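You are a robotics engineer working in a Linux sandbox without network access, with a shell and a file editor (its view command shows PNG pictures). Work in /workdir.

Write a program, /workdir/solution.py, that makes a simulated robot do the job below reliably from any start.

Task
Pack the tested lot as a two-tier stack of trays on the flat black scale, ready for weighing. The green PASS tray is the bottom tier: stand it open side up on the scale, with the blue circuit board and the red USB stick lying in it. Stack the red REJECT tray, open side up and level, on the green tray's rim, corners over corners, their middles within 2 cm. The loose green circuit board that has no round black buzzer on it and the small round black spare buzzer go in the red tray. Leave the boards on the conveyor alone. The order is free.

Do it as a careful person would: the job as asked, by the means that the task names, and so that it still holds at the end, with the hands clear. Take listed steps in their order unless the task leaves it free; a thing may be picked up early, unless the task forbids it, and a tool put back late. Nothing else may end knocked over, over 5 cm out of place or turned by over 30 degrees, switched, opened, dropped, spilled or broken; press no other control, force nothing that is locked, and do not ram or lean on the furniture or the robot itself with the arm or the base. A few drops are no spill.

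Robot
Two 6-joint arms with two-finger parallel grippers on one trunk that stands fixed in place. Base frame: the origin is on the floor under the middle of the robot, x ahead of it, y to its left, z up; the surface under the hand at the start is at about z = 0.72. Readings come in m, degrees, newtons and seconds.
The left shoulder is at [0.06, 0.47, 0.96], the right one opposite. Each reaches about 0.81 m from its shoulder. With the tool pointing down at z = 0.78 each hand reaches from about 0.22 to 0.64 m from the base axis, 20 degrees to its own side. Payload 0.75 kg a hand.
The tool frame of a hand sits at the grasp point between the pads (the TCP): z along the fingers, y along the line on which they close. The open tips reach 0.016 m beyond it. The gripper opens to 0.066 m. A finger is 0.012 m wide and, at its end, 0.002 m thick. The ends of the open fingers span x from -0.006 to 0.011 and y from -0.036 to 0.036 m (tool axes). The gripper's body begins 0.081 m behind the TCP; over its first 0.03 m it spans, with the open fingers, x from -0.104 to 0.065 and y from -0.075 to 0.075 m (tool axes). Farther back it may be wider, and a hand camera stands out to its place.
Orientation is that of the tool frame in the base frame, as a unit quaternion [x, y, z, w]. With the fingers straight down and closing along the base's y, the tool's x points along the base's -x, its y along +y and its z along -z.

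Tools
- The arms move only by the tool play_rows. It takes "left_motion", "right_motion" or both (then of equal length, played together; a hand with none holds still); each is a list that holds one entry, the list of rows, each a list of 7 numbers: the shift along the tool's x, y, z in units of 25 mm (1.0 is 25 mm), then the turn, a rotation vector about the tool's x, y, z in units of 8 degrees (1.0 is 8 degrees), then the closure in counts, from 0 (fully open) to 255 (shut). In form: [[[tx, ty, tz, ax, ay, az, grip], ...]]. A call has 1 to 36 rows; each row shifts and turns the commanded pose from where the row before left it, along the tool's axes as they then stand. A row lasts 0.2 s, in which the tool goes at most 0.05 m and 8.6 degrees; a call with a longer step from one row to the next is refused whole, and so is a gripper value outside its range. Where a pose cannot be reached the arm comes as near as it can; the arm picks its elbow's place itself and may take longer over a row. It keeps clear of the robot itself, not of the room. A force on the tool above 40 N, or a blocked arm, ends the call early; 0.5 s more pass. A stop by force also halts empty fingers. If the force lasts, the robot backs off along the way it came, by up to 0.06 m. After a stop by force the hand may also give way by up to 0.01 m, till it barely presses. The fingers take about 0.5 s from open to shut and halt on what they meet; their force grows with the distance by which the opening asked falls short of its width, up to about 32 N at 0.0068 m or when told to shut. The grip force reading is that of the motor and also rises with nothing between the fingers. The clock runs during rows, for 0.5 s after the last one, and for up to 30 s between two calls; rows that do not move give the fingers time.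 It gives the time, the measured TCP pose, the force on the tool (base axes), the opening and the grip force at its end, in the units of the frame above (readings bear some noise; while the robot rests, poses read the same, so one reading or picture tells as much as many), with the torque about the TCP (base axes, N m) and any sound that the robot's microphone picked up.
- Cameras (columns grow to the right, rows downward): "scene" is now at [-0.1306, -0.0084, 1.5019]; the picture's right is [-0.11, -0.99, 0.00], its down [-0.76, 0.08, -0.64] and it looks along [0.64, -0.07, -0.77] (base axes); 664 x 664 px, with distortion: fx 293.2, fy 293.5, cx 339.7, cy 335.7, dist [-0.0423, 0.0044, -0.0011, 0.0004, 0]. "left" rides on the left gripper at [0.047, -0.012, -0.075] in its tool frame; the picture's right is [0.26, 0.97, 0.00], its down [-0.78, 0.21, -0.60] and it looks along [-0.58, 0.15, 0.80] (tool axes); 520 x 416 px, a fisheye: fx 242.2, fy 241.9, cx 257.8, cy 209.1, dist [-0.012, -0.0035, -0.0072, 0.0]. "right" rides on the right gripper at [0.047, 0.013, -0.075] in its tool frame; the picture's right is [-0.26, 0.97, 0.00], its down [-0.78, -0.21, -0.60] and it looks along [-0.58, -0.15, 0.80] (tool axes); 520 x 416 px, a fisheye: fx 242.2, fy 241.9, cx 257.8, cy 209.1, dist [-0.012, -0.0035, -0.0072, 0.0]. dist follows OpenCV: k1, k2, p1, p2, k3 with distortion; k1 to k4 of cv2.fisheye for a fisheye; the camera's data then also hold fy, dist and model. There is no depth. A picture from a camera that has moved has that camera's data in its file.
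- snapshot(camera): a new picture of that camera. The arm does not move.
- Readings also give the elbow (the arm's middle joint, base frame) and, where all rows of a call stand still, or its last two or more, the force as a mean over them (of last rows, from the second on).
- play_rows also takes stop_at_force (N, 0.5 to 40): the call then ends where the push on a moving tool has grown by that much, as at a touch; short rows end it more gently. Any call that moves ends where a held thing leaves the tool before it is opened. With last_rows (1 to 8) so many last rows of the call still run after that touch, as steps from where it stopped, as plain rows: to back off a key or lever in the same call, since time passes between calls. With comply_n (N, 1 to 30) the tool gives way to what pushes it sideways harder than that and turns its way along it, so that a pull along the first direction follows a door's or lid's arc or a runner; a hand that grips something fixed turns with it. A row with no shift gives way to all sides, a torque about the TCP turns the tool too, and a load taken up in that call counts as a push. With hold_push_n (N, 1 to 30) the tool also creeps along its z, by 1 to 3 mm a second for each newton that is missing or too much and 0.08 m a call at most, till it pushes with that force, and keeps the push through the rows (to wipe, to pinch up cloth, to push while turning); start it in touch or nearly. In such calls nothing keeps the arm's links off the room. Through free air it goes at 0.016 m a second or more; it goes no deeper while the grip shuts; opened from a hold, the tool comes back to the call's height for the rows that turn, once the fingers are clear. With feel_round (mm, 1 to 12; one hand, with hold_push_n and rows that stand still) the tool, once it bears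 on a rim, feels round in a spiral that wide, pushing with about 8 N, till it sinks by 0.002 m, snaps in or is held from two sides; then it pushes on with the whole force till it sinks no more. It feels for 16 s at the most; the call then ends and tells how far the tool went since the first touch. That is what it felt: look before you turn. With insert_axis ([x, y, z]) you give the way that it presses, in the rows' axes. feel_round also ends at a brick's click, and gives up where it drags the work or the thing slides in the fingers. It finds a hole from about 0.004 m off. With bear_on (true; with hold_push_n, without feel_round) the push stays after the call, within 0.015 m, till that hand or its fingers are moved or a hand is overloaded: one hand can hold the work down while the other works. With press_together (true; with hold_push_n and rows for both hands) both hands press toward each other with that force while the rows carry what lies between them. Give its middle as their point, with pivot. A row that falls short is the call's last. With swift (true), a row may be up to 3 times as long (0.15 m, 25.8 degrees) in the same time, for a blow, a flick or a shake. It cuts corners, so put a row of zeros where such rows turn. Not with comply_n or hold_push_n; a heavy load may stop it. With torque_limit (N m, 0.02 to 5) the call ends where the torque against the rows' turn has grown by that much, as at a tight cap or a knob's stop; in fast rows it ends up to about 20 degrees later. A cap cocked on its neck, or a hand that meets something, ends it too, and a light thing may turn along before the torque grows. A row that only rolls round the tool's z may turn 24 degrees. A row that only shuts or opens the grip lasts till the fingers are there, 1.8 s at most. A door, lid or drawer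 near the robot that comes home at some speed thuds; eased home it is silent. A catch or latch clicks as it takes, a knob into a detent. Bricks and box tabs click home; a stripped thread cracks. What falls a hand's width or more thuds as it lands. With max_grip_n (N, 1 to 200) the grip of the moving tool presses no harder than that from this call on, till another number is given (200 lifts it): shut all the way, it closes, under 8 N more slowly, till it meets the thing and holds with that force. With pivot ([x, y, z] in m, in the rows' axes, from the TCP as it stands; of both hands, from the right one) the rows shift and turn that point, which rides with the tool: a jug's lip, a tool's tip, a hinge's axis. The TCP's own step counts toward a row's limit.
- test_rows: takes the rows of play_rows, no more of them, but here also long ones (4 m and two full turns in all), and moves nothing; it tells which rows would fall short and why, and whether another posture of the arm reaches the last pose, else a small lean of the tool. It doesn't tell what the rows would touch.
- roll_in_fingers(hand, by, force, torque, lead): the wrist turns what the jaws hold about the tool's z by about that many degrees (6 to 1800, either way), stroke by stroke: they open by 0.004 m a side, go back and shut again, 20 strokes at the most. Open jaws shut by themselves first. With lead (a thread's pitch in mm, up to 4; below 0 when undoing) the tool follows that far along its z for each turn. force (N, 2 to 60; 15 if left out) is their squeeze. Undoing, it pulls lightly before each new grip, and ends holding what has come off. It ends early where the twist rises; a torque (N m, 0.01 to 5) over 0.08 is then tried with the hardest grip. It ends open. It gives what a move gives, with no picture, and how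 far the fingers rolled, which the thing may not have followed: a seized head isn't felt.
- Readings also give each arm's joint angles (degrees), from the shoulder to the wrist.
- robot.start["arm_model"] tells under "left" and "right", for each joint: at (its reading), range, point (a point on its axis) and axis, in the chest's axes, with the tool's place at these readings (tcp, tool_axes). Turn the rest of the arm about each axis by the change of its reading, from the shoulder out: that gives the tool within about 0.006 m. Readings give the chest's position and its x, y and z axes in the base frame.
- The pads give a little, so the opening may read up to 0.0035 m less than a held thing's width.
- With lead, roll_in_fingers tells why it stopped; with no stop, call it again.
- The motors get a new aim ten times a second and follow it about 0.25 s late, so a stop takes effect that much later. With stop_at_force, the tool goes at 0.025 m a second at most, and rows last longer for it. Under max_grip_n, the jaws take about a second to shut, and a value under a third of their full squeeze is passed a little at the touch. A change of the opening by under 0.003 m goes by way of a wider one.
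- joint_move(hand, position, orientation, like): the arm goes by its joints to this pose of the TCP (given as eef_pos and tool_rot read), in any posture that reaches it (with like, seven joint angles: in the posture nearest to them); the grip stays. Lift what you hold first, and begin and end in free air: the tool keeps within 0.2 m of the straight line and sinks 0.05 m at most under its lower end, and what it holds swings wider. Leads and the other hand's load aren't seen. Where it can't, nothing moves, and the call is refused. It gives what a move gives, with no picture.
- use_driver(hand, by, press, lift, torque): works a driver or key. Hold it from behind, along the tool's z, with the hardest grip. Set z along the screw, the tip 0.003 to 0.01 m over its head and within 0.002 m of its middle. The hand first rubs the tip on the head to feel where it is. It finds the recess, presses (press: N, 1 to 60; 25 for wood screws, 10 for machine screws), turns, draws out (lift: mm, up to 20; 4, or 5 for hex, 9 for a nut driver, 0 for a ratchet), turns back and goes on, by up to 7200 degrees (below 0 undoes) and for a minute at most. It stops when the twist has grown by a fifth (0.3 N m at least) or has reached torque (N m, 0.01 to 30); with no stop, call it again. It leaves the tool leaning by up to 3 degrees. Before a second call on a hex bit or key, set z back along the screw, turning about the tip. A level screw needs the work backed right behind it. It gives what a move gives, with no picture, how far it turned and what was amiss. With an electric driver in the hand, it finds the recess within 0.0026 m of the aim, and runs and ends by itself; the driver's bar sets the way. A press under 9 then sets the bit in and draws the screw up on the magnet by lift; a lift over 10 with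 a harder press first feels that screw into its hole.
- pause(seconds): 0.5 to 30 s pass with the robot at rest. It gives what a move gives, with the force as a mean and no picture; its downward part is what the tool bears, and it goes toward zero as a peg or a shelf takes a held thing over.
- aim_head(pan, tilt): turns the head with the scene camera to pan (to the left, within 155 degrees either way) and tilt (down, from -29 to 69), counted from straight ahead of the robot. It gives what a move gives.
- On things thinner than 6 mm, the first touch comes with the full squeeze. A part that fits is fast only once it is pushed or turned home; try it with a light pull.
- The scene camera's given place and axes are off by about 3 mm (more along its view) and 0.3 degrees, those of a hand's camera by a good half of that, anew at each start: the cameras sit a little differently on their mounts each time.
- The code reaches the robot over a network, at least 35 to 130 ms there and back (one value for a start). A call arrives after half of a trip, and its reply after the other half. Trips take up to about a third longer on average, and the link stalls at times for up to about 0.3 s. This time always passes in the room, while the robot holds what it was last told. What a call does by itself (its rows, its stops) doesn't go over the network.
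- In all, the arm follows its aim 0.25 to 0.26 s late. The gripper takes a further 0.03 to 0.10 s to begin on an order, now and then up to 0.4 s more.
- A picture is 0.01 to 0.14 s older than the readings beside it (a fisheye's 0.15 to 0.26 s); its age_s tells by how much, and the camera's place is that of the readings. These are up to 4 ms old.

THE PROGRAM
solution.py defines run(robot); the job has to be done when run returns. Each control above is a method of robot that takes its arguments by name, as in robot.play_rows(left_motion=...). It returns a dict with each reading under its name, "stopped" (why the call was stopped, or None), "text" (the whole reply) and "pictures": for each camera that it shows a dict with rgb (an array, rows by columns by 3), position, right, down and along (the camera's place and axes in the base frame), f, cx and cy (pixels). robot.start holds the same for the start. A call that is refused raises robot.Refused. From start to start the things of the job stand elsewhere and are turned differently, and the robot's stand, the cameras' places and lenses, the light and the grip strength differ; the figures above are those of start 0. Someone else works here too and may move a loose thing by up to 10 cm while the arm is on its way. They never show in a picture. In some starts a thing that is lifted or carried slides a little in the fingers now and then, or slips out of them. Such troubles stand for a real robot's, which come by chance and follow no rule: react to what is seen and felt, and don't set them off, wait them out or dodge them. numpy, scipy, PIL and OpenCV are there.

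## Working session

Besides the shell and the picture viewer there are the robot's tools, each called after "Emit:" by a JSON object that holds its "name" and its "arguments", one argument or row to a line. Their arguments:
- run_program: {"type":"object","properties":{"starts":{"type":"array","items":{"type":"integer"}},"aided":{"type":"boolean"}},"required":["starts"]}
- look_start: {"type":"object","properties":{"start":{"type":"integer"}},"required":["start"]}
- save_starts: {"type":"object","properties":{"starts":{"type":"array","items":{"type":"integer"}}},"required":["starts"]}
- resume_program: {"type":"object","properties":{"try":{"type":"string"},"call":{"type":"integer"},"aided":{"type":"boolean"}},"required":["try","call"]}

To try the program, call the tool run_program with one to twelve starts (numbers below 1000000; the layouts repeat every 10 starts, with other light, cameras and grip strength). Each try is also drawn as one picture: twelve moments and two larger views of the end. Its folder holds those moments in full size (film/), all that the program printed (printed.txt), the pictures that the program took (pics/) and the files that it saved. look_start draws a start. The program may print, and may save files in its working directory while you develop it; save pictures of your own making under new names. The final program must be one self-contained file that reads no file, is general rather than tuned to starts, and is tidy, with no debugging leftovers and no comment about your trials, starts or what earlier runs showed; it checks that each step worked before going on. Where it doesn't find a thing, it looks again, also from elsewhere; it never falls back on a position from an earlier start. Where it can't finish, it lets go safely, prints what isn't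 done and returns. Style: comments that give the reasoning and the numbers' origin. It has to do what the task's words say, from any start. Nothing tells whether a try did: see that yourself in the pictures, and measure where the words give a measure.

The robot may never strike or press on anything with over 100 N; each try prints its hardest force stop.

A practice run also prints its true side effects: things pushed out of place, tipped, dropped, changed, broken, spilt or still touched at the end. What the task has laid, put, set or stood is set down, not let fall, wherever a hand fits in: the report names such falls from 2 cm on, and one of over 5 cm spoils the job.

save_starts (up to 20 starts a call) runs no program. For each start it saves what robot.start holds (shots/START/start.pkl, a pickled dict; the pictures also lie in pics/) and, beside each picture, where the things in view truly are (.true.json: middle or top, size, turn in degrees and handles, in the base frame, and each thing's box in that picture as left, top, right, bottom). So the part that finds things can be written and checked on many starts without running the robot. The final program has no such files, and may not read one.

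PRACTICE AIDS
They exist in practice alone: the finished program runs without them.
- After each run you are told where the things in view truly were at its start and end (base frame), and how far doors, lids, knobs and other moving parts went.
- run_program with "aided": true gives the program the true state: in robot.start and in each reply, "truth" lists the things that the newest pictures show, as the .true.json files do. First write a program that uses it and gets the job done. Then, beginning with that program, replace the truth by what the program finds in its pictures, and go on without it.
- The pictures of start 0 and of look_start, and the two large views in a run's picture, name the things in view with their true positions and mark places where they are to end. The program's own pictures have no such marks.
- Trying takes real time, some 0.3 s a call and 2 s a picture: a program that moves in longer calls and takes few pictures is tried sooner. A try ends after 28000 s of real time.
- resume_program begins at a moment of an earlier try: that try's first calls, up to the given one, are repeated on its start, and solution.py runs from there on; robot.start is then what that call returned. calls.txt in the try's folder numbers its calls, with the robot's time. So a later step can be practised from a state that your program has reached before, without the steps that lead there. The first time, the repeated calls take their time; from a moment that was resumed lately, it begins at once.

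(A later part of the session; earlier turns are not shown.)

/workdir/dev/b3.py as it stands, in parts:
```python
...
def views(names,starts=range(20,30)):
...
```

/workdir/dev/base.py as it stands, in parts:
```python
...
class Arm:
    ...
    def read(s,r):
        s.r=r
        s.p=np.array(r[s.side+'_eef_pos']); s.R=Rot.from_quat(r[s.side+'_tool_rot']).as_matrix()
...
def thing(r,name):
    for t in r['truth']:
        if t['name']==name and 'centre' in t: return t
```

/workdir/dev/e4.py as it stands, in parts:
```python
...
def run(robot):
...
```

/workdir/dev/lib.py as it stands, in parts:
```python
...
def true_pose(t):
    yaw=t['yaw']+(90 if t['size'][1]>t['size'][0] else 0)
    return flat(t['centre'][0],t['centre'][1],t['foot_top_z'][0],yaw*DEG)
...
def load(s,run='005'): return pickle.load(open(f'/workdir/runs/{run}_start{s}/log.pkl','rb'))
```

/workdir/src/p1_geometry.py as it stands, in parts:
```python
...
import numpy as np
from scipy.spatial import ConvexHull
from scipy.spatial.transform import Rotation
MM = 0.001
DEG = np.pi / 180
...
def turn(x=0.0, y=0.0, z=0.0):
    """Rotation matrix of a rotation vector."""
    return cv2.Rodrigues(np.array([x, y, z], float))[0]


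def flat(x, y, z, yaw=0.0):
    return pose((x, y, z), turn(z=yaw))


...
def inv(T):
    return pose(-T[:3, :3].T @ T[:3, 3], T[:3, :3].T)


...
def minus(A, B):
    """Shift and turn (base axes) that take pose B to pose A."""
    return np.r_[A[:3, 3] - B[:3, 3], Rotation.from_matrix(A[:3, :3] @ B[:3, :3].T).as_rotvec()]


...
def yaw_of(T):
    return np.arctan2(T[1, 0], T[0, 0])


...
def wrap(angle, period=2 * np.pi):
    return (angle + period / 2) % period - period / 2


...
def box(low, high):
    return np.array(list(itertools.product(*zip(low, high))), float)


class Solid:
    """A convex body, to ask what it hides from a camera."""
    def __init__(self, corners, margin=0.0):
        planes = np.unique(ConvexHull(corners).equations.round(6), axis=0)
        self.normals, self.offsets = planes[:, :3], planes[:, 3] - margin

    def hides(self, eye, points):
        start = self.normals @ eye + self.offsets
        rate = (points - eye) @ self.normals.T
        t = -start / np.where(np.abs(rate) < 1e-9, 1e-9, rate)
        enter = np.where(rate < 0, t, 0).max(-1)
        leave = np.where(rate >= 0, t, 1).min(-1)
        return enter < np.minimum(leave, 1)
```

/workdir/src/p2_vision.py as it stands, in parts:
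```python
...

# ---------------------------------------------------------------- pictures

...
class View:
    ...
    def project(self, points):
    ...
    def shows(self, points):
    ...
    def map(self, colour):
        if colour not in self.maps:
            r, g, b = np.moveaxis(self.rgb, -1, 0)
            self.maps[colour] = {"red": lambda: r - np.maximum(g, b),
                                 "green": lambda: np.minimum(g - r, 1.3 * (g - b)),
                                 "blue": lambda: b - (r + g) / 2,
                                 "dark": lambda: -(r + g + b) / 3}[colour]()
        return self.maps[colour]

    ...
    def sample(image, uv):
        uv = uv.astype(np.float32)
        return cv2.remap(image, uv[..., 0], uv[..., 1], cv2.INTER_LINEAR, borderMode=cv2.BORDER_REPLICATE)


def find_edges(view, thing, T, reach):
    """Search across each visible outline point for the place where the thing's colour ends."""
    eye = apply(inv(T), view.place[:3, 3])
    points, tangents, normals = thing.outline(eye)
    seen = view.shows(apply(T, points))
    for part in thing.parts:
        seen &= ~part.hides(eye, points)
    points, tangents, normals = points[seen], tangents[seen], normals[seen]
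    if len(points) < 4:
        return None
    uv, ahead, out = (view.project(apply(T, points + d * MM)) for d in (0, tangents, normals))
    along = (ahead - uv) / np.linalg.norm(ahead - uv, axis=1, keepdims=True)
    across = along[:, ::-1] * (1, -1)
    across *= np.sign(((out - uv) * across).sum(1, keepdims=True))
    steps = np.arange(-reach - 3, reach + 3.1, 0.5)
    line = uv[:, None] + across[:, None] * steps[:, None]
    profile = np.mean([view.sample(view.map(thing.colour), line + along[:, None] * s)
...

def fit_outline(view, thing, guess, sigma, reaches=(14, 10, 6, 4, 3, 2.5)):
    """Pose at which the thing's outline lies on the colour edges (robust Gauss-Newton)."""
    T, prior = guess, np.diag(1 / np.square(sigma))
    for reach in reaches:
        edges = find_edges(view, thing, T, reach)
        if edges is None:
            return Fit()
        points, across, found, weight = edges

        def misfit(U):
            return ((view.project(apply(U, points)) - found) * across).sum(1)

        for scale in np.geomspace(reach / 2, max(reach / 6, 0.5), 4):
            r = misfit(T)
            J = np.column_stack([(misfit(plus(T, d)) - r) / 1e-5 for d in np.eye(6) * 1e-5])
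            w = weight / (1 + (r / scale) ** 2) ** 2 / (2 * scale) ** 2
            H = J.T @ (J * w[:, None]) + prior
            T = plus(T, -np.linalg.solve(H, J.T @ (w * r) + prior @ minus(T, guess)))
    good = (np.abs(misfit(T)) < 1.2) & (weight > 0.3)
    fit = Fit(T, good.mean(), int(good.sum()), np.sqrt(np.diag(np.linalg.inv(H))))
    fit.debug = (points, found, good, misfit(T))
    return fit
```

View /workdir/v/a.png

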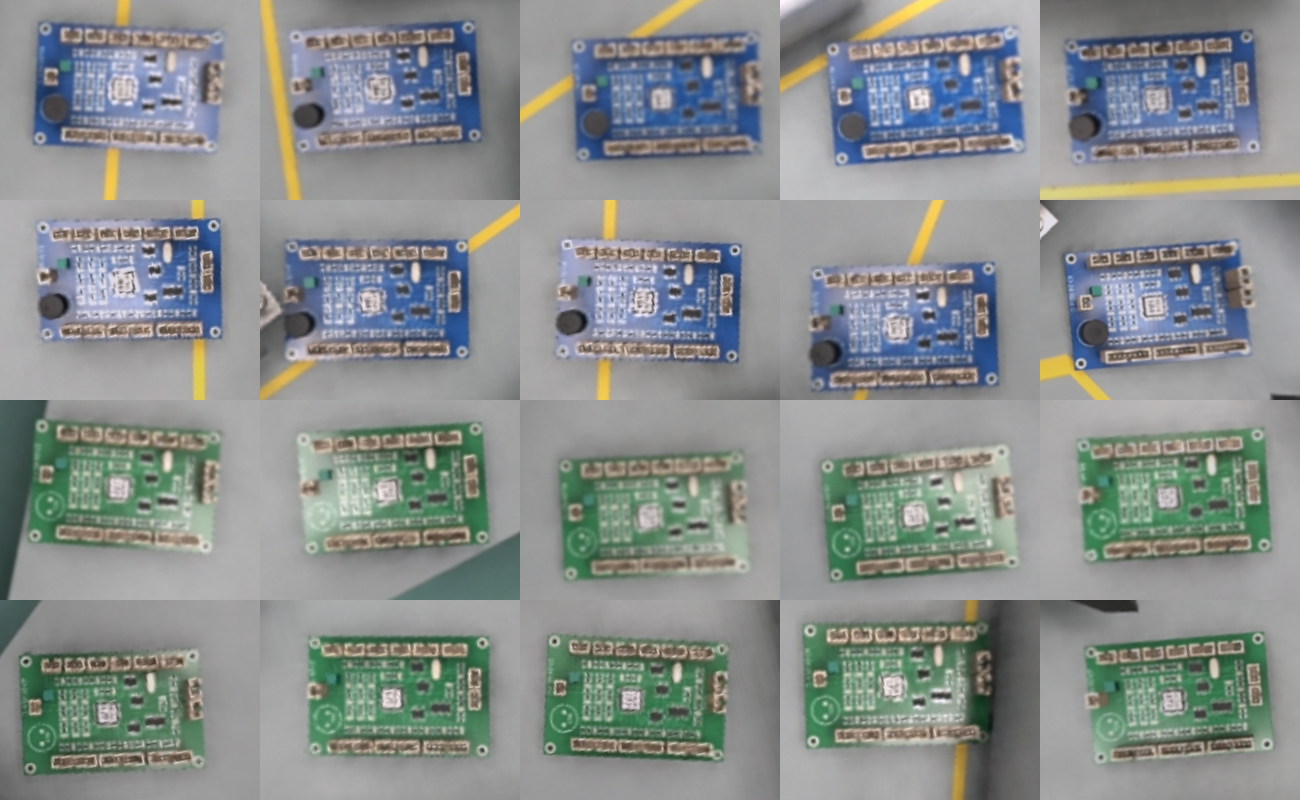

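```bash
cd /workdir
cat > src/p2_things.py <<'EOF'


# ---------------------------------------------------------------- things

class Thing:
    """A thing of the job. Its frame: middle of the underside, x along its length, z up."""

    corner, pitch = 2 * MM, 2 * MM
    cell, ring, turns = 1.5 * MM, 4 * MM, 24
    slack = 3 * MM
    parts = ()

    def __init__(self, name, colour, size, outline_z=None):
        self.name, self.colour = name, colour
        self.size = np.array(size) * MM
        self.outline_z = np.array(outline_z or (0, size[2])) * MM
        self.corners = box(self.size * [-.5, -.5, 0], self.size * [.5, .5, 1])
        self.pose = None

    def edge(self):
        half = self.size[:2] / 2
        points, normals = [], []
        for axis, sign in itertools.product((0, 1), (-1, 1)):
            n, t = np.eye(3)[axis] * sign, np.eye(3)[1 - axis]
            span = half[1 - axis] - self.corner
            for s in np.linspace(-span, span, int(2 * span / self.pitch) + 2):
                points.append(n * half[axis] + t * s)
                normals.append(n)
        return np.array(points), np.array(normals)

    def outline(self, eye):
        """Points on the silhouette seen from eye, with their outward normals."""
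        points, normals = self.edge()
        points[:, 2] = np.where(((eye - points) * normals).sum(1) > 0, *self.outline_z)
        return points, normals

    def stencil(self, yaw, slant):
        """Masks of the silhouette and of a ring round it, as seen on the plane at half height."""
        n = int((np.linalg.norm(self.size) * 0.7 + 2 * self.ring) / self.cell)

        def drawn(points):
            flatly = (points @ turn(z=yaw).T)[:, :2] + np.outer(points[:, 2] - self.outline_z.mean(), slant)
            hull = cv2.convexHull(np.int32(np.round((flatly[:, ::-1] / self.cell + n) * 16)))
            return cv2.fillConvexPoly(np.zeros((2 * n + 1, 2 * n + 1), np.uint8), hull, 1, shift=4)

        points = self.edge()[0]
        inside = drawn(np.vstack([points + (0, 0, z) for z in self.outline_z]))
        distance = cv2.distanceTransform(1 - inside, cv2.DIST_L2, 5) * self.cell
        ring = (distance > self.ring / 2) & (distance < self.ring * 1.5)
        for part in self.parts:
            inside &= 1 - drawn(part.corners)
        return np.float32(inside), np.float32(ring)


class Scale(Thing):
    corner, pitch = 22 * MM, 6 * MM
    cell, ring, turns = 4 * MM, 8 * MM, 36
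    slack = 12 * MM

    def stencil(self, yaw, slant):
        inside, ring = super().stencil(yaw, slant)
        return inside - cv2.erode(inside, np.ones((7, 7))), ring


class Tray(Thing):
    corner, pitch = 7 * MM, 5 * MM
    cell, ring, turns = 3 * MM, 8 * MM, 36
    slack = 10 * MM


class Board(Thing):
    corner, pitch = 2 * MM, 3 * MM
    cell, ring, turns = 2 * MM, 4 * MM, 36
    slack = 4 * MM
    parts = [Solid(box((-38 * MM, s * 22 * MM, 5 * MM), (38 * MM, s * 28 * MM, 12 * MM))) for s in (-1, 1)]


class Stick(Thing):
    pass


class Buzzer(Thing):
    cell, ring, turns = 1 * MM, 4 * MM, 1

    def edge(self):
        angles = np.arange(0, 360, 15) * DEG
        normals = np.column_stack([np.cos(angles), np.sin(angles), 0 * angles])
        return normals * self.size[0] / 2, normals
EOF
git mv src/p2_vision.py src/p3_vision.py 2>/dev/null || mv src/p2_vision.py src/p3_vision.py; mv src/p3_arm.py src/p4_arm.py
python3 - <<'EOF'
import re
s=open('/workdir/src/p3_vision.py').read()
s='\n\n'+s[s.index('# ---------------------------------------------------------------- pictures'):]
s=s.replace('''                                 "dark": lambda: -(r + g + b) / 3}[colour]()''','''                                 "dark": lambda: 50 * np.log(170 / (self.rgb.max(-1) + 10))}[colour]()''')
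a=s.index('def find_edges')
s=s[:a]+'''SURELY = {"red": (12, 40), "green": (6, 22), "blue": (8, 30), "dark": (0, 45)}


def search(view, thing, middle, span, base):
    """The likeliest places (score, pose) of a thing that stands level at the height base."""
    margin = np.linalg.norm(thing.size) / 2 + 2 * thing.ring
    xs, ys = (m + np.arange(-s - margin, s + margin, thing.cell) for m, s in zip(middle, span))
    z, eye = base + thing.outline_z.mean(), view.place[:3, 3]
    grid = np.stack(np.meshgrid(xs, ys, [z], indexing="ij"), -1)[:, :, 0]
    valid = np.float32(view.shows(grid))
    low, high = SURELY[thing.colour]
    image = np.clip((view.sample(view.map(thing.colour), view.project(grid)) - low) / (high - low), 0, 1) * valid
    scores, yaws = [], np.arange(thing.turns) * np.pi / thing.turns
    for yaw in yaws:
        inside, ring = thing.stencil(yaw, (middle - eye[:2]) / (eye[2] - z))
        colour, shown, around, square, free = (
            cv2.filter2D(a, -1, mask / mask.sum(), borderType=cv2.BORDER_CONSTANT) for a, mask in
            [(image, inside), (valid, inside), (image, ring), (image * image, ring), (valid, ring)])
        around, square = around / np.maximum(free, 0.05), square / np.maximum(free, 0.05)
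        spread = np.sqrt(np.maximum(square - around ** 2, 0))
        scores.append((colour / np.maximum(shown, 0.7) - around - 0.5 * spread) * np.minimum(free / 0.4, 1))
    best = np.max(scores, axis=0) * (np.abs(grid[..., :2] - middle) <= span).all(-1)
    places = []
    for _ in range(3):
        i, j = np.unravel_index(best.argmax(), best.shape)
        places.append((best[i, j], flat(xs[i], ys[j], base, yaws[np.argmax([s[i, j] for s in scores])])))
        best[np.linalg.norm(grid[..., :2] - grid[i, j, :2], axis=-1) < thing.size[0]] = 0
    return places


'''+s[a:]
s=s.replace('''    points, tangents, normals = thing.outline(eye)
''','''    points, normals = thing.outline(eye)
''').replace('''    points, tangents, normals = points[seen], tangents[seen], normals[seen]
''','''    points, normals = points[seen], normals[seen]
    tangents = np.cross((0, 0, 1), normals)
''').replace('''def fit_outline(view, thing, guess, sigma, reaches=(14, 10, 6, 4, 3, 2.5)):''','''def fit_outline(view, thing, guess, sigma):''').replace('''    for reach in reaches:
''','''    pixels = thing.slack * view.lens["f"] / np.linalg.norm(guess[:3, 3] - view.place[:3, 3])
    for reach in np.geomspace(max(pixels, 2.5), 2.5, 5):
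''')
open('/workdir/src/p3_vision.py','w').write(s)
s=open('/workdir/src/p1_geometry.py').read()
s=s.replace('''        planes = np.unique''','''        self.corners = corners
        planes = np.unique''')
open('/workdir/src/p1_geometry.py','w').write(s)
EOF
cat > dev/a5.py <<'EOF'
from lib import *
TH={'kitchen scale':Scale('s','dark',(220,170,18)),'pass tray':Tray('g','green',(160,120,35)),'reject tray':Tray('r','red',(160,120,35)),'circuit board':Board('b','blue',(94,62,12),(3.5,5)),'circuit board without a buzzer':Board('gb','green',(94,62,12),(3.5,5)),'usb stick':Stick('u','red',(44,18,9)),'spare buzzer':Buzzer('z','dark',(13,13,10))}
def hand_err(view,Th,Tfit,Ttrue):
    Ttrue_h=Ttrue@inv(Tfit)@Th
    d=minus(Ttrue_h,Th); return d
def gain_of(pic):
    a=pic['rgb'].reshape(-1,3).astype(float); m=a.mean(1); s=(a.max(1)-a.min(1))/(m+1)
    k=(m>90)&(m<235)&(s<0.2); c=np.median(a[k],0); return 160/c
def perr(T,T0):
    d=T[:3,3]-T0[:3,3]; return np.r_[d*1000,wrap(yaw_of(T)-yaw_of(T0),np.pi)/DEG]
EOF
cat > dev/b7.py <<'EOF'
from b3 import *
import time
for s,k,l,v,Th in views([sys.argv[1]]):
    t0=time.time(); out=''
    v.blockers=[(np.eye(4),Solid(box((.55,.26,.72),(.8,.8,.81)))),(np.eye(4),Solid(box((.69,-.6,.72),(.9,.8,.81))))]
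    for n,t in TH.items():
        T0=true_pose(l['truth'][n]); P=search(v,t,np.array([.45,0]),np.array([.22,.52]),0.72)
        f=fit_outline(v,t,P[0][1],np.array([.01,.01,1e-4,1e-3,1e-3,5*DEG]))
        e=perr(f.pose,T0); e0=perr(P[0][1],T0)
        out+='| %s %.2f/%.2f %.2f %3.0f %3.0f %4.1f '%(t.name,P[0][0],P[1][0],f.share,e[0],e[1],e[3])
        v.blockers.append((f.pose,Solid(t.corners,4*MM)))
    print(s,out,'%.1fs'%(time.time()-t0))
EOF
cd dev && python3 b7.py t55; python3 -c "
from lib import *
L,_=load(22); print(L[1]['truth']['usb stick'],L[1]['truth']['spare buzzer'],L[1]['truth']['kitchen scale'])"
```

```text
20 | s 0.59/0.13 1.00   9  -1 -0.1 | g 0.87/0.19 0.85   7  -0 -0.3 | r 0.53/0.07 0.86  10  -5 -0.4 | b 0.71/0.45 0.72   4  -4 -3.3 | gb 0.69/0.06 0.56   5  -4  1.4 | u 0.75/0.04 1.00   2  -3  2.5 | z 0.79/0.28 1.00   9  -2 11.0  34.6s
21 | s 0.61/0.11 1.00  14   8  0.1 | g 0.54/0.18 0.86  14  12  0.3 | r 0.78/0.06 0.86  14   5 -0.1 | b 0.73/0.45 0.74  10   5  0.3 | gb 0.62/0.11 0.68   7  13 -1.4 | u 0.71/0.09 0.98  13  10  3.5 | z 0.49/0.28 0.79  14   5 47.0  32.3s
22 | s 0.45/0.14 0.96   3  -2 -0.1 | g 0.85/0.17 0.87   6  -2  0.3 | r 0.53/0.08 0.70   7  -3 -0.6 | b 0.74/0.44 0.90  -1  -1  0.1 | gb 0.71/0.02 0.86   3  -7 -0.5 | u 0.79/0.10 1.00   9   4  0.4 | z 0.67/0.17 0.71   7  -3 38.0  32.0s
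23 | s 0.38/0.13 0.89   7  -0  0.1 | g 0.86/0.17 0.58   9   0 -2.4 | r 0.90/0.05 0.97   8  -1 -0.2 | b 0.76/0.46 0.89   2   1 -0.4 | gb 0.76/0.01 0.85   2  -4 -0.2 | u 0.90/0.06 0.65   4  -6  1.9 | z 0.71/0.15 0.92  10   1 -48.0  31.7s
24 | s 0.54/0.13 0.79  -3   6  0.2 | g 0.77/0.20 0.81  -2   7  0.5 | r 0.61/0.06 0.63   2  -1  0.7 | b 0.77/0.47 0.80   1   5  0.3 | gb 0.69/0.06 0.70  -7   8  0.1 | u 0.84/0.07 0.85   6   3  1.5 | z 0.40/0.30 0.75   2   5 87.0  32.2s
25 | s 0.46/0.12 0.87  -0  -1 -0.5 | g 0.91/0.17 0.84   2  -2 -0.1 | r 0.56/0.05 0.70   3  -3 -2.2 | b 0.70/0.41 0.74  -3  -6 -0.9 | gb 0.78/0.09 0.67  -2  -0  0.3 | u 0.65/0.10 1.00  -2   1 -4.0 | z 0.59/0.36 0.88   2  -3  3.0  31.8s
26 | s 0.63/0.13 1.00   9  -0  0.0 | g 0.91/0.28 1.00  10   1 -0.4 | r 0.64/0.04 0.86  13  -4 -0.3 | b 0.74/0.45 0.90   5   2 -0.6 | gb 0.69/0.06 0.87   4   1  0.7 | u 0.79/0.08 1.00   9  -3  0.1 | z 0.73/0.36 0.88   9  -3 80.0  31.4s
27 | s 0.41/0.19 0.63  -6   0 -1.5 | g 0.90/0.18 0.66   1  -2 -2.1 | r 0.64/0.06 0.56   1   2 -3.5 | b 0.61/0.38 0.59  -7  -5  1.0 | gb 0.84/0.02 0.94  -9  -7  0.1 | u 0.76/0.05 1.00  -9   7 -1.5 | z 0.48/0.14 0.67  -1   2 -29.0  32.0s
28 | s 0.70/0.12 0.79   2  -0 -0.2 | g 0.91/0.20 0.98   3   0 -0.0 | r 0.57/0.05 0.69   4  -6 -1.1 | b 0.71/0.45 0.60   1   3  0.8 | gb 0.73/0.00 0.74   1  -3 -1.2 | u 0.64/0.08 0.85   9  -3  1.8 | z 0.73/0.21 0.88   5  -2  9.0  31.5s
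29 | s 0.30/0.11 0.76  -9   3 -0.2 | g 0.73/0.07 0.60  -5   1  0.4 | r 0.63/0.05 0.61  -1   4 -3.3 | b 0.75/0.44 0.73 -11   0  1.6 | gb 0.73/0.17 0.86 -12   2  0.9 | u 0.61/0.10 0.85  -0   6 -0.6 | z 0.27/0.21 0.67  -9   5 -0.0  31.2s
{'name': 'usb stick', 'centre': [0.575, -0.283, 0.724], 'size': [0.058, 0.018, 0.009], 'yaw': -105.0, 'tilt': 0, 'foot_top_z': [0.72, 0.729]} {'name': 'spare buzzer', 'centre': [0.565, -0.17, 0.725], 'size': [0.013, 0.013, 0.01], 'yaw': -38.0, 'tilt': 0, 'foot_top_z': [0.72, 0.73]} {'name': 'kitchen scale', 'centre': [0.36, -0.082, 0.729], 'size': [0.17, 0.22, 0.018], 'yaw': -90.0, 'tilt': 0, 'foot_top_z': [0.72, 0.738]}
```

```bash
cd /workdir/dev && cat > b8.py <<'EOF'
from b3 import *
import cProfile,pstats
s,k,l,v,Th=next(views(['t55']))
v.blockers=[(np.eye(4),Solid(box((.55,.26,.72),(.8,.8,.81)))),(np.eye(4),Solid(box((.69,-.6,.72),(.9,.8,.81))))]
def go():
    for n,t in TH.items():
        P=search(v,t,np.array([.45,0]),np.array([.22,.52]),0.72); print(n,[(round(float(a),2),(T[:2,3]*1000).round()) for a,T in P])
        f=fit_outline(v,t,P[0][1],np.array([.01,.01,1e-4,1e-3,1e-3,5*DEG])); v.blockers.append((f.pose,Solid(t.corners,4*MM)))
cProfile.run('go()','/tmp/p'); pstats.Stats('/tmp/p').sort_stats('tottime').print_stats(6)
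EOF
python3 b8.py | cut -c1-170
```

```text
kitchen scale [(0.59, array([415., -99.])), (0.13, array([399., 133.])), (0.05, array([623., 173.]))]
pass tray [(0.87, array([388., 103.])), (0.19, array([292., 382.])), (0.01, array([ 427., -518.]))]
reject tray [(0.53, array([ 391., -404.])), (0.07, array([ 400., -212.])), (0.01, array([469.,  52.]))]
circuit board [(0.71, array([551., 139.])), (0.45, array([ 259., -319.])), (0.43, array([257., 455.]))]
circuit board without a buzzer [(0.69, array([341., 367.])), (0.06, array([ 353., -515.])), (0.04, array([ 259., -419.]))]
usb stick [(0.75, array([ 475., -228.])), (0.04, array([546.,  15.])), (0.04, array([543., 199.]))]
spare buzzer [(0.79, array([ 620., -241.])), (0.28, array([ 306., -483.])), (0.18, array([ 511., -482.]))]
Mon Dec 21 16:43:20 2026    /tmp/p

         188765 function calls (188723 primitive calls) in 31.683 seconds

   Ordered by: internal time
   List reduced from 242 to 6 due to restriction <6>

   ncalls  tottime  percall  cumtime  percall filename:lineno(function)
     1060   27.677    0.026   27.677    0.026 {filter2D}
     3858    1.275    0.000    1.275    0.000 {method 'reduce' of 'numpy.ufunc' objects}
      230    1.073    0.005    1.979    0.009 /workdir/src/p1_geometry.py:89(hides)
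        7    0.432    0.062   31.352    4.479 /workdir/src/p3_vision.py:73(search)
     1148    0.240    0.000    0.406    0.000 /workdir/src/p3_vision.py:26(project)
     2737    0.184    0.000    0.185    0.000 /workdir/src/p1_geometry.py:39(apply)
```

```bash
cd /workdir && python3 - <<'EOF'
s=open('/workdir/src/p2_things.py').read()
s=s.replace('def stencil(self, yaw, slant):\n        """Masks','def stencil(self, yaw, slant, cell):\n        """Masks').replace('self.cell)\n\n        def drawn','cell)\n\n        def drawn').replace('/ self.cell + n','/ cell + n').replace('5) * self.cell','5) * cell')
s=s.replace('''    def stencil(self, yaw, slant):
        inside, ring = super().stencil(yaw, slant)
        return inside - cv2.erode(inside, np.ones((7, 7))), ring''','''    def stencil(self, yaw, slant, cell):
        inside, ring = super().stencil(yaw, slant, cell)
        return inside * (cv2.distanceTransform(np.uint8(inside), cv2.DIST_L2, 5) * cell < 17 * MM), ring''')
s=s.replace("        points = self.edge()[0]\n        inside","        points = self.rim[0]\n        inside").replace("points, normals = self.edge()\n","points, normals = self.rim[0].copy(), self.rim[1]\n").replace("        self.pose = None\n","        self.rim = self.edge()\n        self.pose = None\n")
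open('/workdir/src/p2_things.py','w').write(s)
s=open('/workdir/src/p3_vision.py').read()
s=s.replace('def search(view, thing, middle, span, base):','def search(view, thing, middle, span, base, coarse):')
s=s.replace('''    margin = np.linalg.norm(thing.size) / 2 + 2 * thing.ring
''','''    cell, turns = (2 * thing.cell, -(-thing.turns // 4)) if coarse else (thing.cell, thing.turns)
    margin = np.linalg.norm(thing.size) / 2 + 2 * thing.ring
''').replace('s + margin, thing.cell)','s + margin, cell)').replace('np.arange(thing.turns) * np.pi / thing.turns','np.arange(turns) * np.pi / turns').replace('(eye[2] - z))\n','(eye[2] - z), cell)\n').replace('"dark": (0, 45)','"dark": (0, 60)')
s=s.replace('''    best = np.max(scores, axis=0) * (np.abs(grid[..., :2] - middle) <= span).all(-1)''','''    best = np.where((np.abs(grid[..., :2] - middle) <= span).all(-1), np.max(scores, axis=0), -1)''').replace('< thing.size[0]] = 0','< thing.size[0]] = -1')
s+='''

def find(view, thing, middle, span, base, sigma):
    """Fits of the thing within span of middle, the likeliest first."""
    fits = []
    for score, T in search(view, thing, np.array(middle), np.array(span), base, coarse=True):
        if score > 0.03:
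            score, T = search(view, thing, T[:2, 3], np.full(2, 2.5 * thing.slack), base, coarse=False)[0]
            fits.append(fit_outline(view, thing, T, sigma))
            fits[-1].score = score * fits[-1].share
    return sorted(fits, key=lambda fit: -fit.score)
'''
open('/workdir/src/p3_vision.py','w').write(s)
EOF
cat > dev/b7.py <<'EOF'
from b3 import *
import time
for s,k,l,v,Th in views([sys.argv[1]]):
    t0=time.time(); out=''
    v.blockers=[(np.eye(4),Solid(box((.55,.26,.72),(.8,.8,.81)))),(np.eye(4),Solid(box((.69,-.6,.72),(.9,.8,.81))))]
    for n,t in TH.items():
        T0=true_pose(l['truth'][n]); F=find(v,t,[.45,0],[.22,.52],0.72,np.array([.01,.01,1e-4,1e-3,1e-3,5*DEG])); f=F[0]
        e=perr(f.pose,T0)
        out+='| %s %.2f/%.2f %.2f %3.0f %3.0f %4.1f '%(t.name,f.score,F[1].score if len(F)>1 else 0,f.share,e[0],e[1],e[3])
        v.blockers.append((f.pose,Solid(t.corners,4*MM)))
    print(s,out,'%.1fs'%(time.time()-t0))
EOF
cat > dev/b8.py <<'EOF'
from b3 import *
import time
for s,k,l,v,Th in views(sys.argv[1].split(',')):
    t0=time.time(); n=l['tag']; t=TH[n]; T0=true_pose(l['truth'][n])
    F=find(v,t,T0[:2,3],[.12,.12],0.72,np.array([.01,.01,.008,2*DEG,2*DEG,5*DEG]))
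    if not F: print(s,k,'none'); continue
    f=F[0]
    print(s,k,t.name,'%.2f/%.2f %.2f %d'%(f.score,F[1].score if len(F)>1 else 0,f.share,f.count),perr(f.pose,T0) if f.pose is not None else '','%.1fs'%(time.time()-t0),end='\n' if k%2 else '   ||  ')
EOF
cd dev; python3 b7.py t55;  python3 b8.py "circuit board,circuit board without a buzzer,usb stick,spare buzzer"
```

```text
20 | s 0.47/0.00 1.00   9  -1 -0.1 | g 0.78/0.01 0.85   7  -0 -0.3 | r 0.77/0.00 0.86  10  -6 -0.4 | b 0.54/0.25 0.72   4  -4 -3.3 | gb 0.43/0.02 0.56   5  -4  1.4 | u 0.89/0.02 1.00   3  -3  2.5 | z 0.68/0.20 1.00  10  -2 11.0  19.6s
21 | s 0.43/0.03 1.00  14   8  0.1 | g 0.77/0.01 0.86  14  12  0.3 | r 0.78/0.01 0.86  14   5 -0.1 | b 0.58/0.19 0.74  10   5  0.3 | gb 0.45/0.02 0.69   7  13 -1.4 | u 0.83/0.04 1.00  12  10 -6.2 | z 0.29/0.15 0.79  14   5 47.0  20.9s
22 | s 0.33/0.07 0.97   3  -2 -0.1 | g 0.80/0.01 0.87   6  -2  0.3 | r 0.59/0.01 0.67   7  -7 -0.6 | b 0.66/0.36 0.90  -1  -1  0.1 | gb 0.70/0.00 0.86   3  -7 -0.5 | u 0.82/0.05 1.00   6   4  0.2 | z 0.37/0.10 0.71   7  -3 38.0  24.3s
23 | s 0.28/0.04 0.89   7  -0  0.0 | g 0.49/0.02 0.53   8   5  0.7 | r 0.91/0.00 0.97   8  -1 -0.2 | b 0.68/0.20 0.89   2   1 -0.4 | gb 0.65/0.00 0.85   2  -4 -0.2 | u 0.56/0.03 0.65   8  -7  1.8 | z 0.51/0.10 0.92   9   1 -48.0  22.3s
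24 | s 0.31/0.05 0.79  -3   6  0.2 | g 0.71/0.01 0.81  -1   7  0.5 | r 0.61/0.01 0.69   2   4 -0.4 | b 0.69/0.18 0.82   1   5  0.2 | gb 0.49/0.01 0.70  -7   8  0.1 | u 0.61/0.02 0.85   6   3  1.5 | z 0.21/0.17 0.75   2   5 87.0  26.1s
25 | s 0.28/0.07 0.87  -0  -1 -0.5 | g 0.80/0.01 0.85   2  -2 -0.1 | r 0.70/0.01 0.80   3  -6 -0.5 | b 0.56/0.29 0.75  -3  -5 -2.7 | gb 0.49/0.02 0.66  -2  -0  0.3 | u 0.58/0.03 1.00  -1   1  0.8 | z 0.41/0.22 0.83   2  -3  3.0  23.8s
26 | s 0.47/0.06 0.97   9  -0  0.0 | g 0.95/0.13 1.00  10   1 -0.4 | r 0.79/0.00 0.86  13  -4 -0.3 | b 0.69/0.18 0.90   5   2 -0.6 | gb 0.62/0.01 0.87   4   1  0.7 | u 0.83/0.04 1.00   8  -3  0.3 | z 0.51/0.25 0.88   9  -3 80.0  22.5s
27 | s 0.18/0.08 0.65  -6   1 -1.9 | g 0.45/0.01 0.49   1   1  0.1 | r 0.44/0.00 0.49  -1  -1  0.2 | b 0.40/0.21 0.59  -7  -5  1.0 | gb 0.80/0.00 0.94  -9  -7  0.1 | u 0.79/0.00 1.00  -9   6 -1.5 | z 0.25/0.08 0.67  -1   2 -29.0  19.2s
28 | s 0.43/0.04 0.79  -3  -0 -0.3 | g 0.92/0.03 0.98   3   0 -0.0 | r 0.59/0.00 0.68   4  -6 -0.8 | b 0.42/0.33 0.60   1   3  0.7 | gb 0.57/0.00 0.74   1  -3 -1.2 | u 0.65/0.03 0.83  15  -2  1.1 | z 0.49/0.12 0.83   5  -2  9.0  22.0s
29 | s 0.17/0.02 0.73  -9   3 -0.4 | g 0.46/0.01 0.56  -3   8  0.9 | r 0.46/0.00 0.49  -3   1  0.2 | b 0.56/0.25 0.75 -11   0  1.6 | gb 0.69/0.02 0.86 -12   2  0.9 | u 0.58/0.04 0.85  -0   6  3.6 | z 0.14/0.13 0.67  -9   5 -0.0  23.2s
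20 8 b 0.52/0.00 0.82 87 [-0.4  6.2  1.1 -2.9] 1.6s   ||  20 9 b 0.48/0.00 0.81 86 [-13.   23.4  -3.3  -2.8] 1.6s
20 10 gb 0.53/0.00 0.78 83 [-3.7  6.4  1.3 -3.8] 2.6s   ||  20 11 gb 0.48/0.00 0.76 81 [-2.9  4.  -3.2 -4.2] 2.6s
20 18 u 0.12/0.10 0.68 21 [59.6 96.3 -0.2 82. ] 1.7s   ||  20 19 u 0.02/0.01 0.10 4 [ 57.5 -18.6   0.1 -80.1] 1.7s
20 20 z 0.00/0.00 0.00 0 [ 77.9 -43.2  -0.2  11. ] 0.2s   ||  21 8 b 0.50/0.00 0.84 89 [ 2.6 -7.  -0.   3.1] 1.4s   ||  21 9 b 0.45/0.00 0.75 80 [-0.8 -7.  -2.9  2.6] 2.9s
21 10 gb 0.49/0.00 0.80 85 [ 4.9 -3.1 -1.8  3.4] 1.5s   ||  21 11 gb 0.38/0.00 0.75 80 [ 3.3 -1.8 -6.   3.5] 1.4s
21 18 u 0.92/0.44 1.00 60 [-4.9 10.7 -4.8 -3.1] 1.7s   ||  21 19 u 0.88/0.03 1.00 60 [-4.3  7.6 -7.2 -3.3] 1.8s
21 20 z 0.47/0.07 1.00 24 [-4.5  4.  -4.3 47. ] 0.2s   ||  21 21 z 0.50/0.06 1.00 24 [-2.9  0.8 -6.6 47. ] 0.2s
22 8 b 0.63/0.00 0.84 89 [-3.2 -8.6 -0.7  2.4] 1.5s   ||  22 9 b 0.61/0.00 0.89 94 [-3.4 -6.9 -5.3  2.6] 1.6s
22 10 gb 0.46/0.00 0.78 83 [ 2.5 -7.6 -2.   3. ] 1.5s   ||  22 11 gb 0.45/0.00 0.79 84 [ 1.7 -5.5 -7.6  3.1] 1.5s
22 18 u 0.92/0.02 1.00 60 [ 4.8 12.6 -8.7 -0.6] 1.8s   ||  22 19 u 0.70/0.01 0.83 50 [ 4.9 13.3 -9.6 -1. ] 1.8s
22 20 z 0.44/0.07 1.00 24 [ 3.8  7.2 -2.1 38. ] 0.2s   ||  23 8 b 0.75/0.00 0.92 97 [-1.4 -6.8  3.3  4.4] 1.4s   ||  23 9 b 0.70/0.00 0.91 96 [ 3.8 -0.7  0.8  5.4] 1.5s
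23 10 gb 0.44/0.00 0.73 77 [-1.5 -7.9  1.3  4.2] 1.5s   ||  23 11 gb 0.46/0.00 0.85 90 [-1.7 -2.7 -1.6  5.1] 1.5s
23 18 u 0.94/0.22 1.00 60 [-6.7 -6.6 -5.7  0.3] 1.9s   ||  23 19 u 0.84/0.15 1.00 60 [ 0.  -3.2 -9.6 -0.1] 1.8s
23 20 z 0.57/0.05 1.00 24 [  3.   -2.9  -9.9 -48. ] 0.2s   ||  24 8 b 0.65/0.00 0.91 96 [-1.6 -3.6  1.8  3.4] 1.4s   ||  24 9 b 0.61/0.00 0.88 93 [-1.3 -2.9 -0.9  3.4] 1.4s
24 10 gb 0.73/0.01 0.95 101 [ 0.8 -3.   1.1  3.4] 2.7s   ||  24 11 gb 0.62/0.04 0.85 90 [ 0.7 -1.8 -2.4  3.6] 2.6s
24 18 u 0.89/0.01 1.00 60 [  9.6 -18.   -9.5   3.1] 1.7s   ||  24 19 u 0.85/0.04 1.00 60 [  9.  -12.4 -11.3   3.8] 1.7s
25 8 b 0.57/0.00 0.94 100 [ 1.8 -9.9 -4.3  0.7] 1.4s   ||  25 9 b 0.26/0.00 0.46 43 [-8.2 -4.  -0.   0.7] 1.4s
25 10 gb 0.50/0.17 0.78 83 [-2.8 -9.2 -5.2  2. ] 2.5s   ||  25 11 gb 0.40/0.05 0.73 77 [-2.  -5.9 -9.5  2.3] 2.6s
25 18 u 0.78/0.06 1.00 60 [-9.   3.  -3.2  2.5] 1.7s   ||  25 19 u 0.68/0.11 1.00 59 [-10.1  -0.2  -7.9   2.2] 1.7s
25 20 z 0.41/0.04 1.00 24 [-2.6 -3.3 -3.7  3. ] 0.2s   ||  25 21 z 0.47/0.03 1.00 24 [-1.9 -3.6 -5.   3. ] 0.2s
26 8 b 0.57/0.00 0.89 94 [ 4.7  6.9 -4.8  0. ] 1.4s   ||  26 9 b 0.46/0.00 0.80 85 [ 3.5  4.7 -8.1 -0.3] 1.4s
26 10 gb 0.65/0.14 0.88 93 [-1.1  2.8 -4.9 -0.1] 2.5s   ||  26 11 gb 0.54/0.10 0.80 85 [-1.  -0.3 -8.4 -0.3] 2.5s
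26 18 u 0.76/0.14 1.00 60 [-4.6  5.8 -3.6  1.1] 1.7s   ||  26 19 u 0.69/0.01 1.00 60 [-5.4 -0.5 -6.6  1. ] 1.7s
26 20 z 0.50/0.04 1.00 24 [-0.3  8.1 -4.8 80. ] 0.2s   ||  26 21 z 0.55/0.06 1.00 24 [ 4.3  4.9 -4.2 80. ] 0.2s
27 8 b 0.57/0.00 0.92 98 [ 2.3  0.6 -5.4 -2. ] 1.4s   ||  27 9 b 0.54/0.00 0.92 98 [ 0.8 -0.4 -9.2 -2.1] 1.4s
27 10 gb 0.66/0.09 0.93 99 [ 2.1  5.7 -5.7 -2.5] 3.7s   ||  27 11 gb 0.57/0.04 0.91 96 [ 1.2  3.  -9.1 -2.6] 2.5s
27 18 u 0.74/0.12 1.00 60 [-5.4 -1.3 -5.6 -0.3] 1.7s   ||  27 19 u 0.70/0.11 0.98 59 [-5.1 -1.3 -7.1 -0.3] 1.7s
27 20 z 0.48/0.03 1.00 24 [  2.5  -2.7  -5.3 -29. ] 0.2s   ||  27 21 z 0.53/0.06 1.00 24 [  3.5  -1.8  -8.4 -29. ] 0.2s
28 8 b 0.56/0.00 0.81 86 [-1.7 13.6  2.4  1.7] 1.4s   ||  28 9 b 0.53/0.00 0.77 82 [-0.1 10.1 -0.6  1.6] 1.4s
28 10 gb 0.43/0.03 0.69 73 [-6.6  7.5  1.6  1.3] 2.5s   ||  28 11 gb 0.43/0.00 0.70 74 [-3.3  4.7 -0.4  1. ] 1.4s
28 18 u 0.78/0.16 1.00 60 [ 1.8  7.3 -6.3  1.4] 1.7s   ||  28 19 u 0.76/0.04 0.98 59 [ 3.1  4.7 -5.8  0.9] 1.7s
28 20 z 0.46/0.09 1.00 24 [-8.7  3.2 -5.   9. ] 0.2s   ||  29 8 b 0.49/0.10 0.83 88 [-3.1  0.6 -5.9  4.7] 3.6s   ||  29 9 gb 0.62/0.05 0.84 89 [-2.3  2.9 -3.1  4.6] 2.5s
29 10 gb 0.50/0.00 0.75 79 [-0.8  2.7 -5.9  4.8] 2.5s   ||  29 17 u 0.93/0.05 1.00 60 [14.2  6.  -7.6 -1.3] 1.7s
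29 18 u 0.86/0.01 0.97 58 [12.7  3.  -6.8 -1.2] 1.7s   ||  29 19 z 0.47/0.15 1.00 24 [-1.  16.3 -3.1  0. ] 0.2s
29 20 z 0.53/0.05 1.00 24 [-5.  12.1 -4.9  0. ] 0.2s   ||  
```

```bash
cd /workdir/dev && cat > b9.py <<'EOF'
from b3 import *
import cProfile,pstats
s,k,l,v,Th=next(views(['circuit board']))
n=l['tag']; t=TH[n]; T0=true_pose(l['truth'][n])
cProfile.run('F=find(v,t,T0[:2,3],[.12,.12],0.72,np.array([.01,.01,.008,2*DEG,2*DEG,5*DEG]))','/tmp/p'); pstats.Stats('/tmp/p').sort_stats('tottime').print_stats(4)
import time,scipy.fft as F
a=np.random.rand(90,90).astype('f4'); k=np.random.rand(87,87).astype('f4')
t0=time.time(); [cv2.filter2D(a,-1,k,borderType=cv2.BORDER_CONSTANT) for _ in range(20)]; print((time.time()-t0)/20)
t0=time.time(); [F.irfft2(F.rfft2(a,(96,96))*F.rfft2(k,(96,96))) for _ in range(20)]; print((time.time()-t0)/20)
EOF
python3 b9.py | cut -c1-150 | tail -12
```

```text
   Ordered by: internal time
   List reduced from 179 to 4 due to restriction <4>

   ncalls  tottime  percall  cumtime  percall filename:lineno(function)
      230    1.369    0.006    1.369    0.006 {filter2D}
      730    0.017    0.000    0.017    0.000 {method 'reduce' of 'numpy.ufunc' objects}
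      281    0.011    0.000    0.011    0.000 {Rodrigues}
        2    0.010    0.005    1.441    0.721 /workdir/src/p3_vision.py:73(search)


0.00669487714767456
0.00022920370101928711
```

```bash
cd /workdir && python3 - <<'EOF'
s=open('/workdir/src/p3_vision.py').read()
a=s.index('def search('); b=s.index('def find_edges')
s=s[:a]+'''def search(view, thing, middle, span, base, coarse):
    """The likeliest places (score, pose) of a thing that stands level at the height base."""
    cell, turns = (2 * thing.cell, -(-thing.turns // 4)) if coarse else (thing.cell, thing.turns)
    z, eye = base + thing.outline_z.mean(), view.place[:3, 3]
    yaws = np.arange(turns) * np.pi / turns
    stencils = [thing.stencil(yaw, (middle - eye[:2]) / (eye[2] - z), cell) for yaw in yaws]
    n = len(stencils[0][0]) // 2
    xs, ys = (m + cell * np.arange(-k - n, k + n + 1) for m, k in zip(middle, np.ceil(span / cell)))
    grid = np.stack(np.meshgrid(xs, ys, [z], indexing="ij"), -1)[:, :, 0]
    valid = np.float32(view.shows(grid))
    low, high = SURELY[thing.colour]
    image = np.clip((view.sample(view.map(thing.colour), view.project(grid)) - low) / (high - low), 0, 1) * valid
    shape = [fft.next_fast_len(k, True) for k in valid.shape]
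    spectra = fft.rfft2(np.stack([valid, image, image ** 2]), shape)

    def means(mask, layers):
        product = spectra[:layers] * fft.rfft2(mask / mask.sum(), shape).conj()
        return fft.irfft2(product, shape)[:, :len(xs) - 2 * n, :len(ys) - 2 * n]

    scores = []
    for inside, ring in stencils:
        (shown, colour), (free, around, square) = means(inside, 2), means(ring, 3)
        around, square = around / np.maximum(free, 0.05), square / np.maximum(free, 0.05)
        spread = np.sqrt(np.maximum(square - around ** 2, 0))
        scores.append((colour / np.maximum(shown, 0.7) - around - 0.5 * spread) * np.minimum(free / 0.4, 1))
    best, centres, places = np.max(scores, axis=0), grid[n:-n, n:-n, :2], []
    for _ in range(3):
        at = np.unravel_index(best.argmax(), best.shape)
        places.append((best[at], flat(*centres[at], base, yaws[np.argmax([s[at] for s in scores])])))
        best[np.linalg.norm(centres - centres[at], axis=-1) < thing.size[0]] = -1
    return places


'''+s[b:]
open('/workdir/src/p3_vision.py','w').write(s)
s=open('/workdir/src/p1_geometry.py').read()
s=s.replace('from scipy.spatial import ConvexHull','from scipy import fft\nfrom scipy.spatial import ConvexHull')
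s=s.replace('''        t = -start / np.where(np.abs(rate) < 1e-9, 1e-9, rate)
        enter = np.where(rate < 0, t, 0).max(-1)
        leave = np.where(rate >= 0, t, 1).min(-1)
''','''        t = -start[:, None] / np.where(np.abs(rate) < 1e-9, 1e-9, rate)
        enter = np.where(rate < 0, t, 0).max(0)
        leave = np.where(rate >= 0, t, 1).min(0)
''').replace("rate = (points - eye) @ self.normals.T","rate = self.normals @ (points - eye).T")
open('/workdir/src/p1_geometry.py','w').write(s)
EOF
cd dev; python3 b7.py t55
```

```text
20 | s 0.47/0.00 1.00   9  -1 -0.1 | g 0.78/0.00 0.85   7  -0 -0.3 | r 0.77/0.00 0.86  10  -6 -0.4 | b 0.53/0.24 0.72   4  -4 -3.3 | gb 0.42/0.02 0.56   5  -4  1.5 | u 0.86/0.02 1.00   2  -3  2.5 | z 0.68/0.20 1.00   9  -2 11.0  1.7s
21 | s 0.44/0.03 1.00  14   8  0.1 | g 0.77/0.00 0.86  14  12  0.3 | r 0.78/0.01 0.86  14   5 -0.1 | b 0.58/0.19 0.75  10   5  0.3 | gb 0.44/0.02 0.69   7  13 -1.4 | u 0.82/0.04 1.00  12  10 -6.2 | z 0.29/0.15 0.79  14   5 47.0  1.7s
22 | s 0.32/0.07 0.96   3  -2 -0.1 | g 0.80/0.01 0.87   6  -2  0.3 | r 0.59/0.01 0.67   7  -7 -0.6 | b 0.66/0.36 0.90  -1  -1  0.1 | gb 0.69/0.00 0.86   3  -7 -0.6 | u 0.82/0.05 1.00  10   3  0.4 | z 0.40/0.10 0.75   7  -3 38.0  2.0s
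23 | s 0.28/0.04 0.89   7  -0  0.0 | g 0.49/0.02 0.53   8   5  0.7 | r 0.91/0.00 0.97   8  -1 -0.2 | b 0.67/0.21 0.89   2   1 -0.4 | gb 0.67/0.00 0.85   2  -4 -0.2 | u 0.57/0.04 0.65   4  -6  1.9 | z 0.48/0.09 0.88   8  -1 -48.0  2.1s
24 | s 0.30/0.05 0.79  -3   6  0.2 | g 0.71/0.03 0.81  -1   7  0.5 | r 0.61/0.01 0.69   2   4 -0.4 | b 0.70/0.18 0.82   1   5  0.2 | gb 0.49/0.01 0.70  -7   8  0.1 | u 0.62/0.02 0.85   6   3  1.5 | z 0.23/0.17 0.84  -4   6 87.0  1.9s
25 | s 0.28/0.06 0.87  -0  -1 -0.5 | g 0.80/0.02 0.85   2  -2 -0.1 | r 0.70/0.01 0.80   2  -6 -0.5 | b 0.56/0.31 0.75  -3  -5 -2.7 | gb 0.49/0.04 0.66  -2  -0  0.3 | u 0.58/0.03 1.00  -1   1  0.8 | z 0.41/0.21 0.83   2  -3  3.0  1.8s
26 | s 0.50/0.06 0.98   9  -0  0.0 | g 0.93/0.13 1.00  10   1 -0.4 | r 0.79/0.01 0.86  13  -4 -0.3 | b 0.66/0.19 0.90   5   2 -0.6 | gb 0.63/0.01 0.87   4   1  0.7 | u 0.84/0.04 1.00   9  -3  0.1 | z 0.51/0.25 0.88  12  -2 80.0  1.9s
27 | s 0.17/0.09 0.64  -6   1 -1.9 | g 0.45/0.01 0.49   1   1  0.1 | r 0.44/0.01 0.49  -1  -1  0.2 | b 0.40/0.22 0.59  -7  -5  1.0 | gb 0.80/0.00 0.94  -9  -7  0.1 | u 0.78/0.00 1.00  -9   7 -1.5 | z 0.25/0.09 0.67  -1   2 -29.0  1.7s
28 | s 0.44/0.04 0.79  -3  -0 -0.3 | g 0.92/0.02 0.98   3   0 -0.0 | r 0.59/0.00 0.68   4  -6 -0.8 | b 0.42/0.33 0.60   1   3  0.8 | gb 0.56/0.00 0.74   1  -3 -1.2 | u 0.66/0.03 0.85   9  -3  1.8 | z 0.54/0.13 0.92   5  -1  9.0  1.9s
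29 | s 0.18/0.02 0.76  -9   3 -0.3 | g 0.45/0.01 0.55  -3   8  0.9 | r 0.45/0.00 0.49  -3   1  0.2 | b 0.56/0.22 0.73 -11   0  1.6 | gb 0.69/0.02 0.86 -12   2  0.9 | u 0.57/0.04 0.85  -0   6  3.6 | z 0.14/0.13 0.67  -9   5  0.0  2.4s
```

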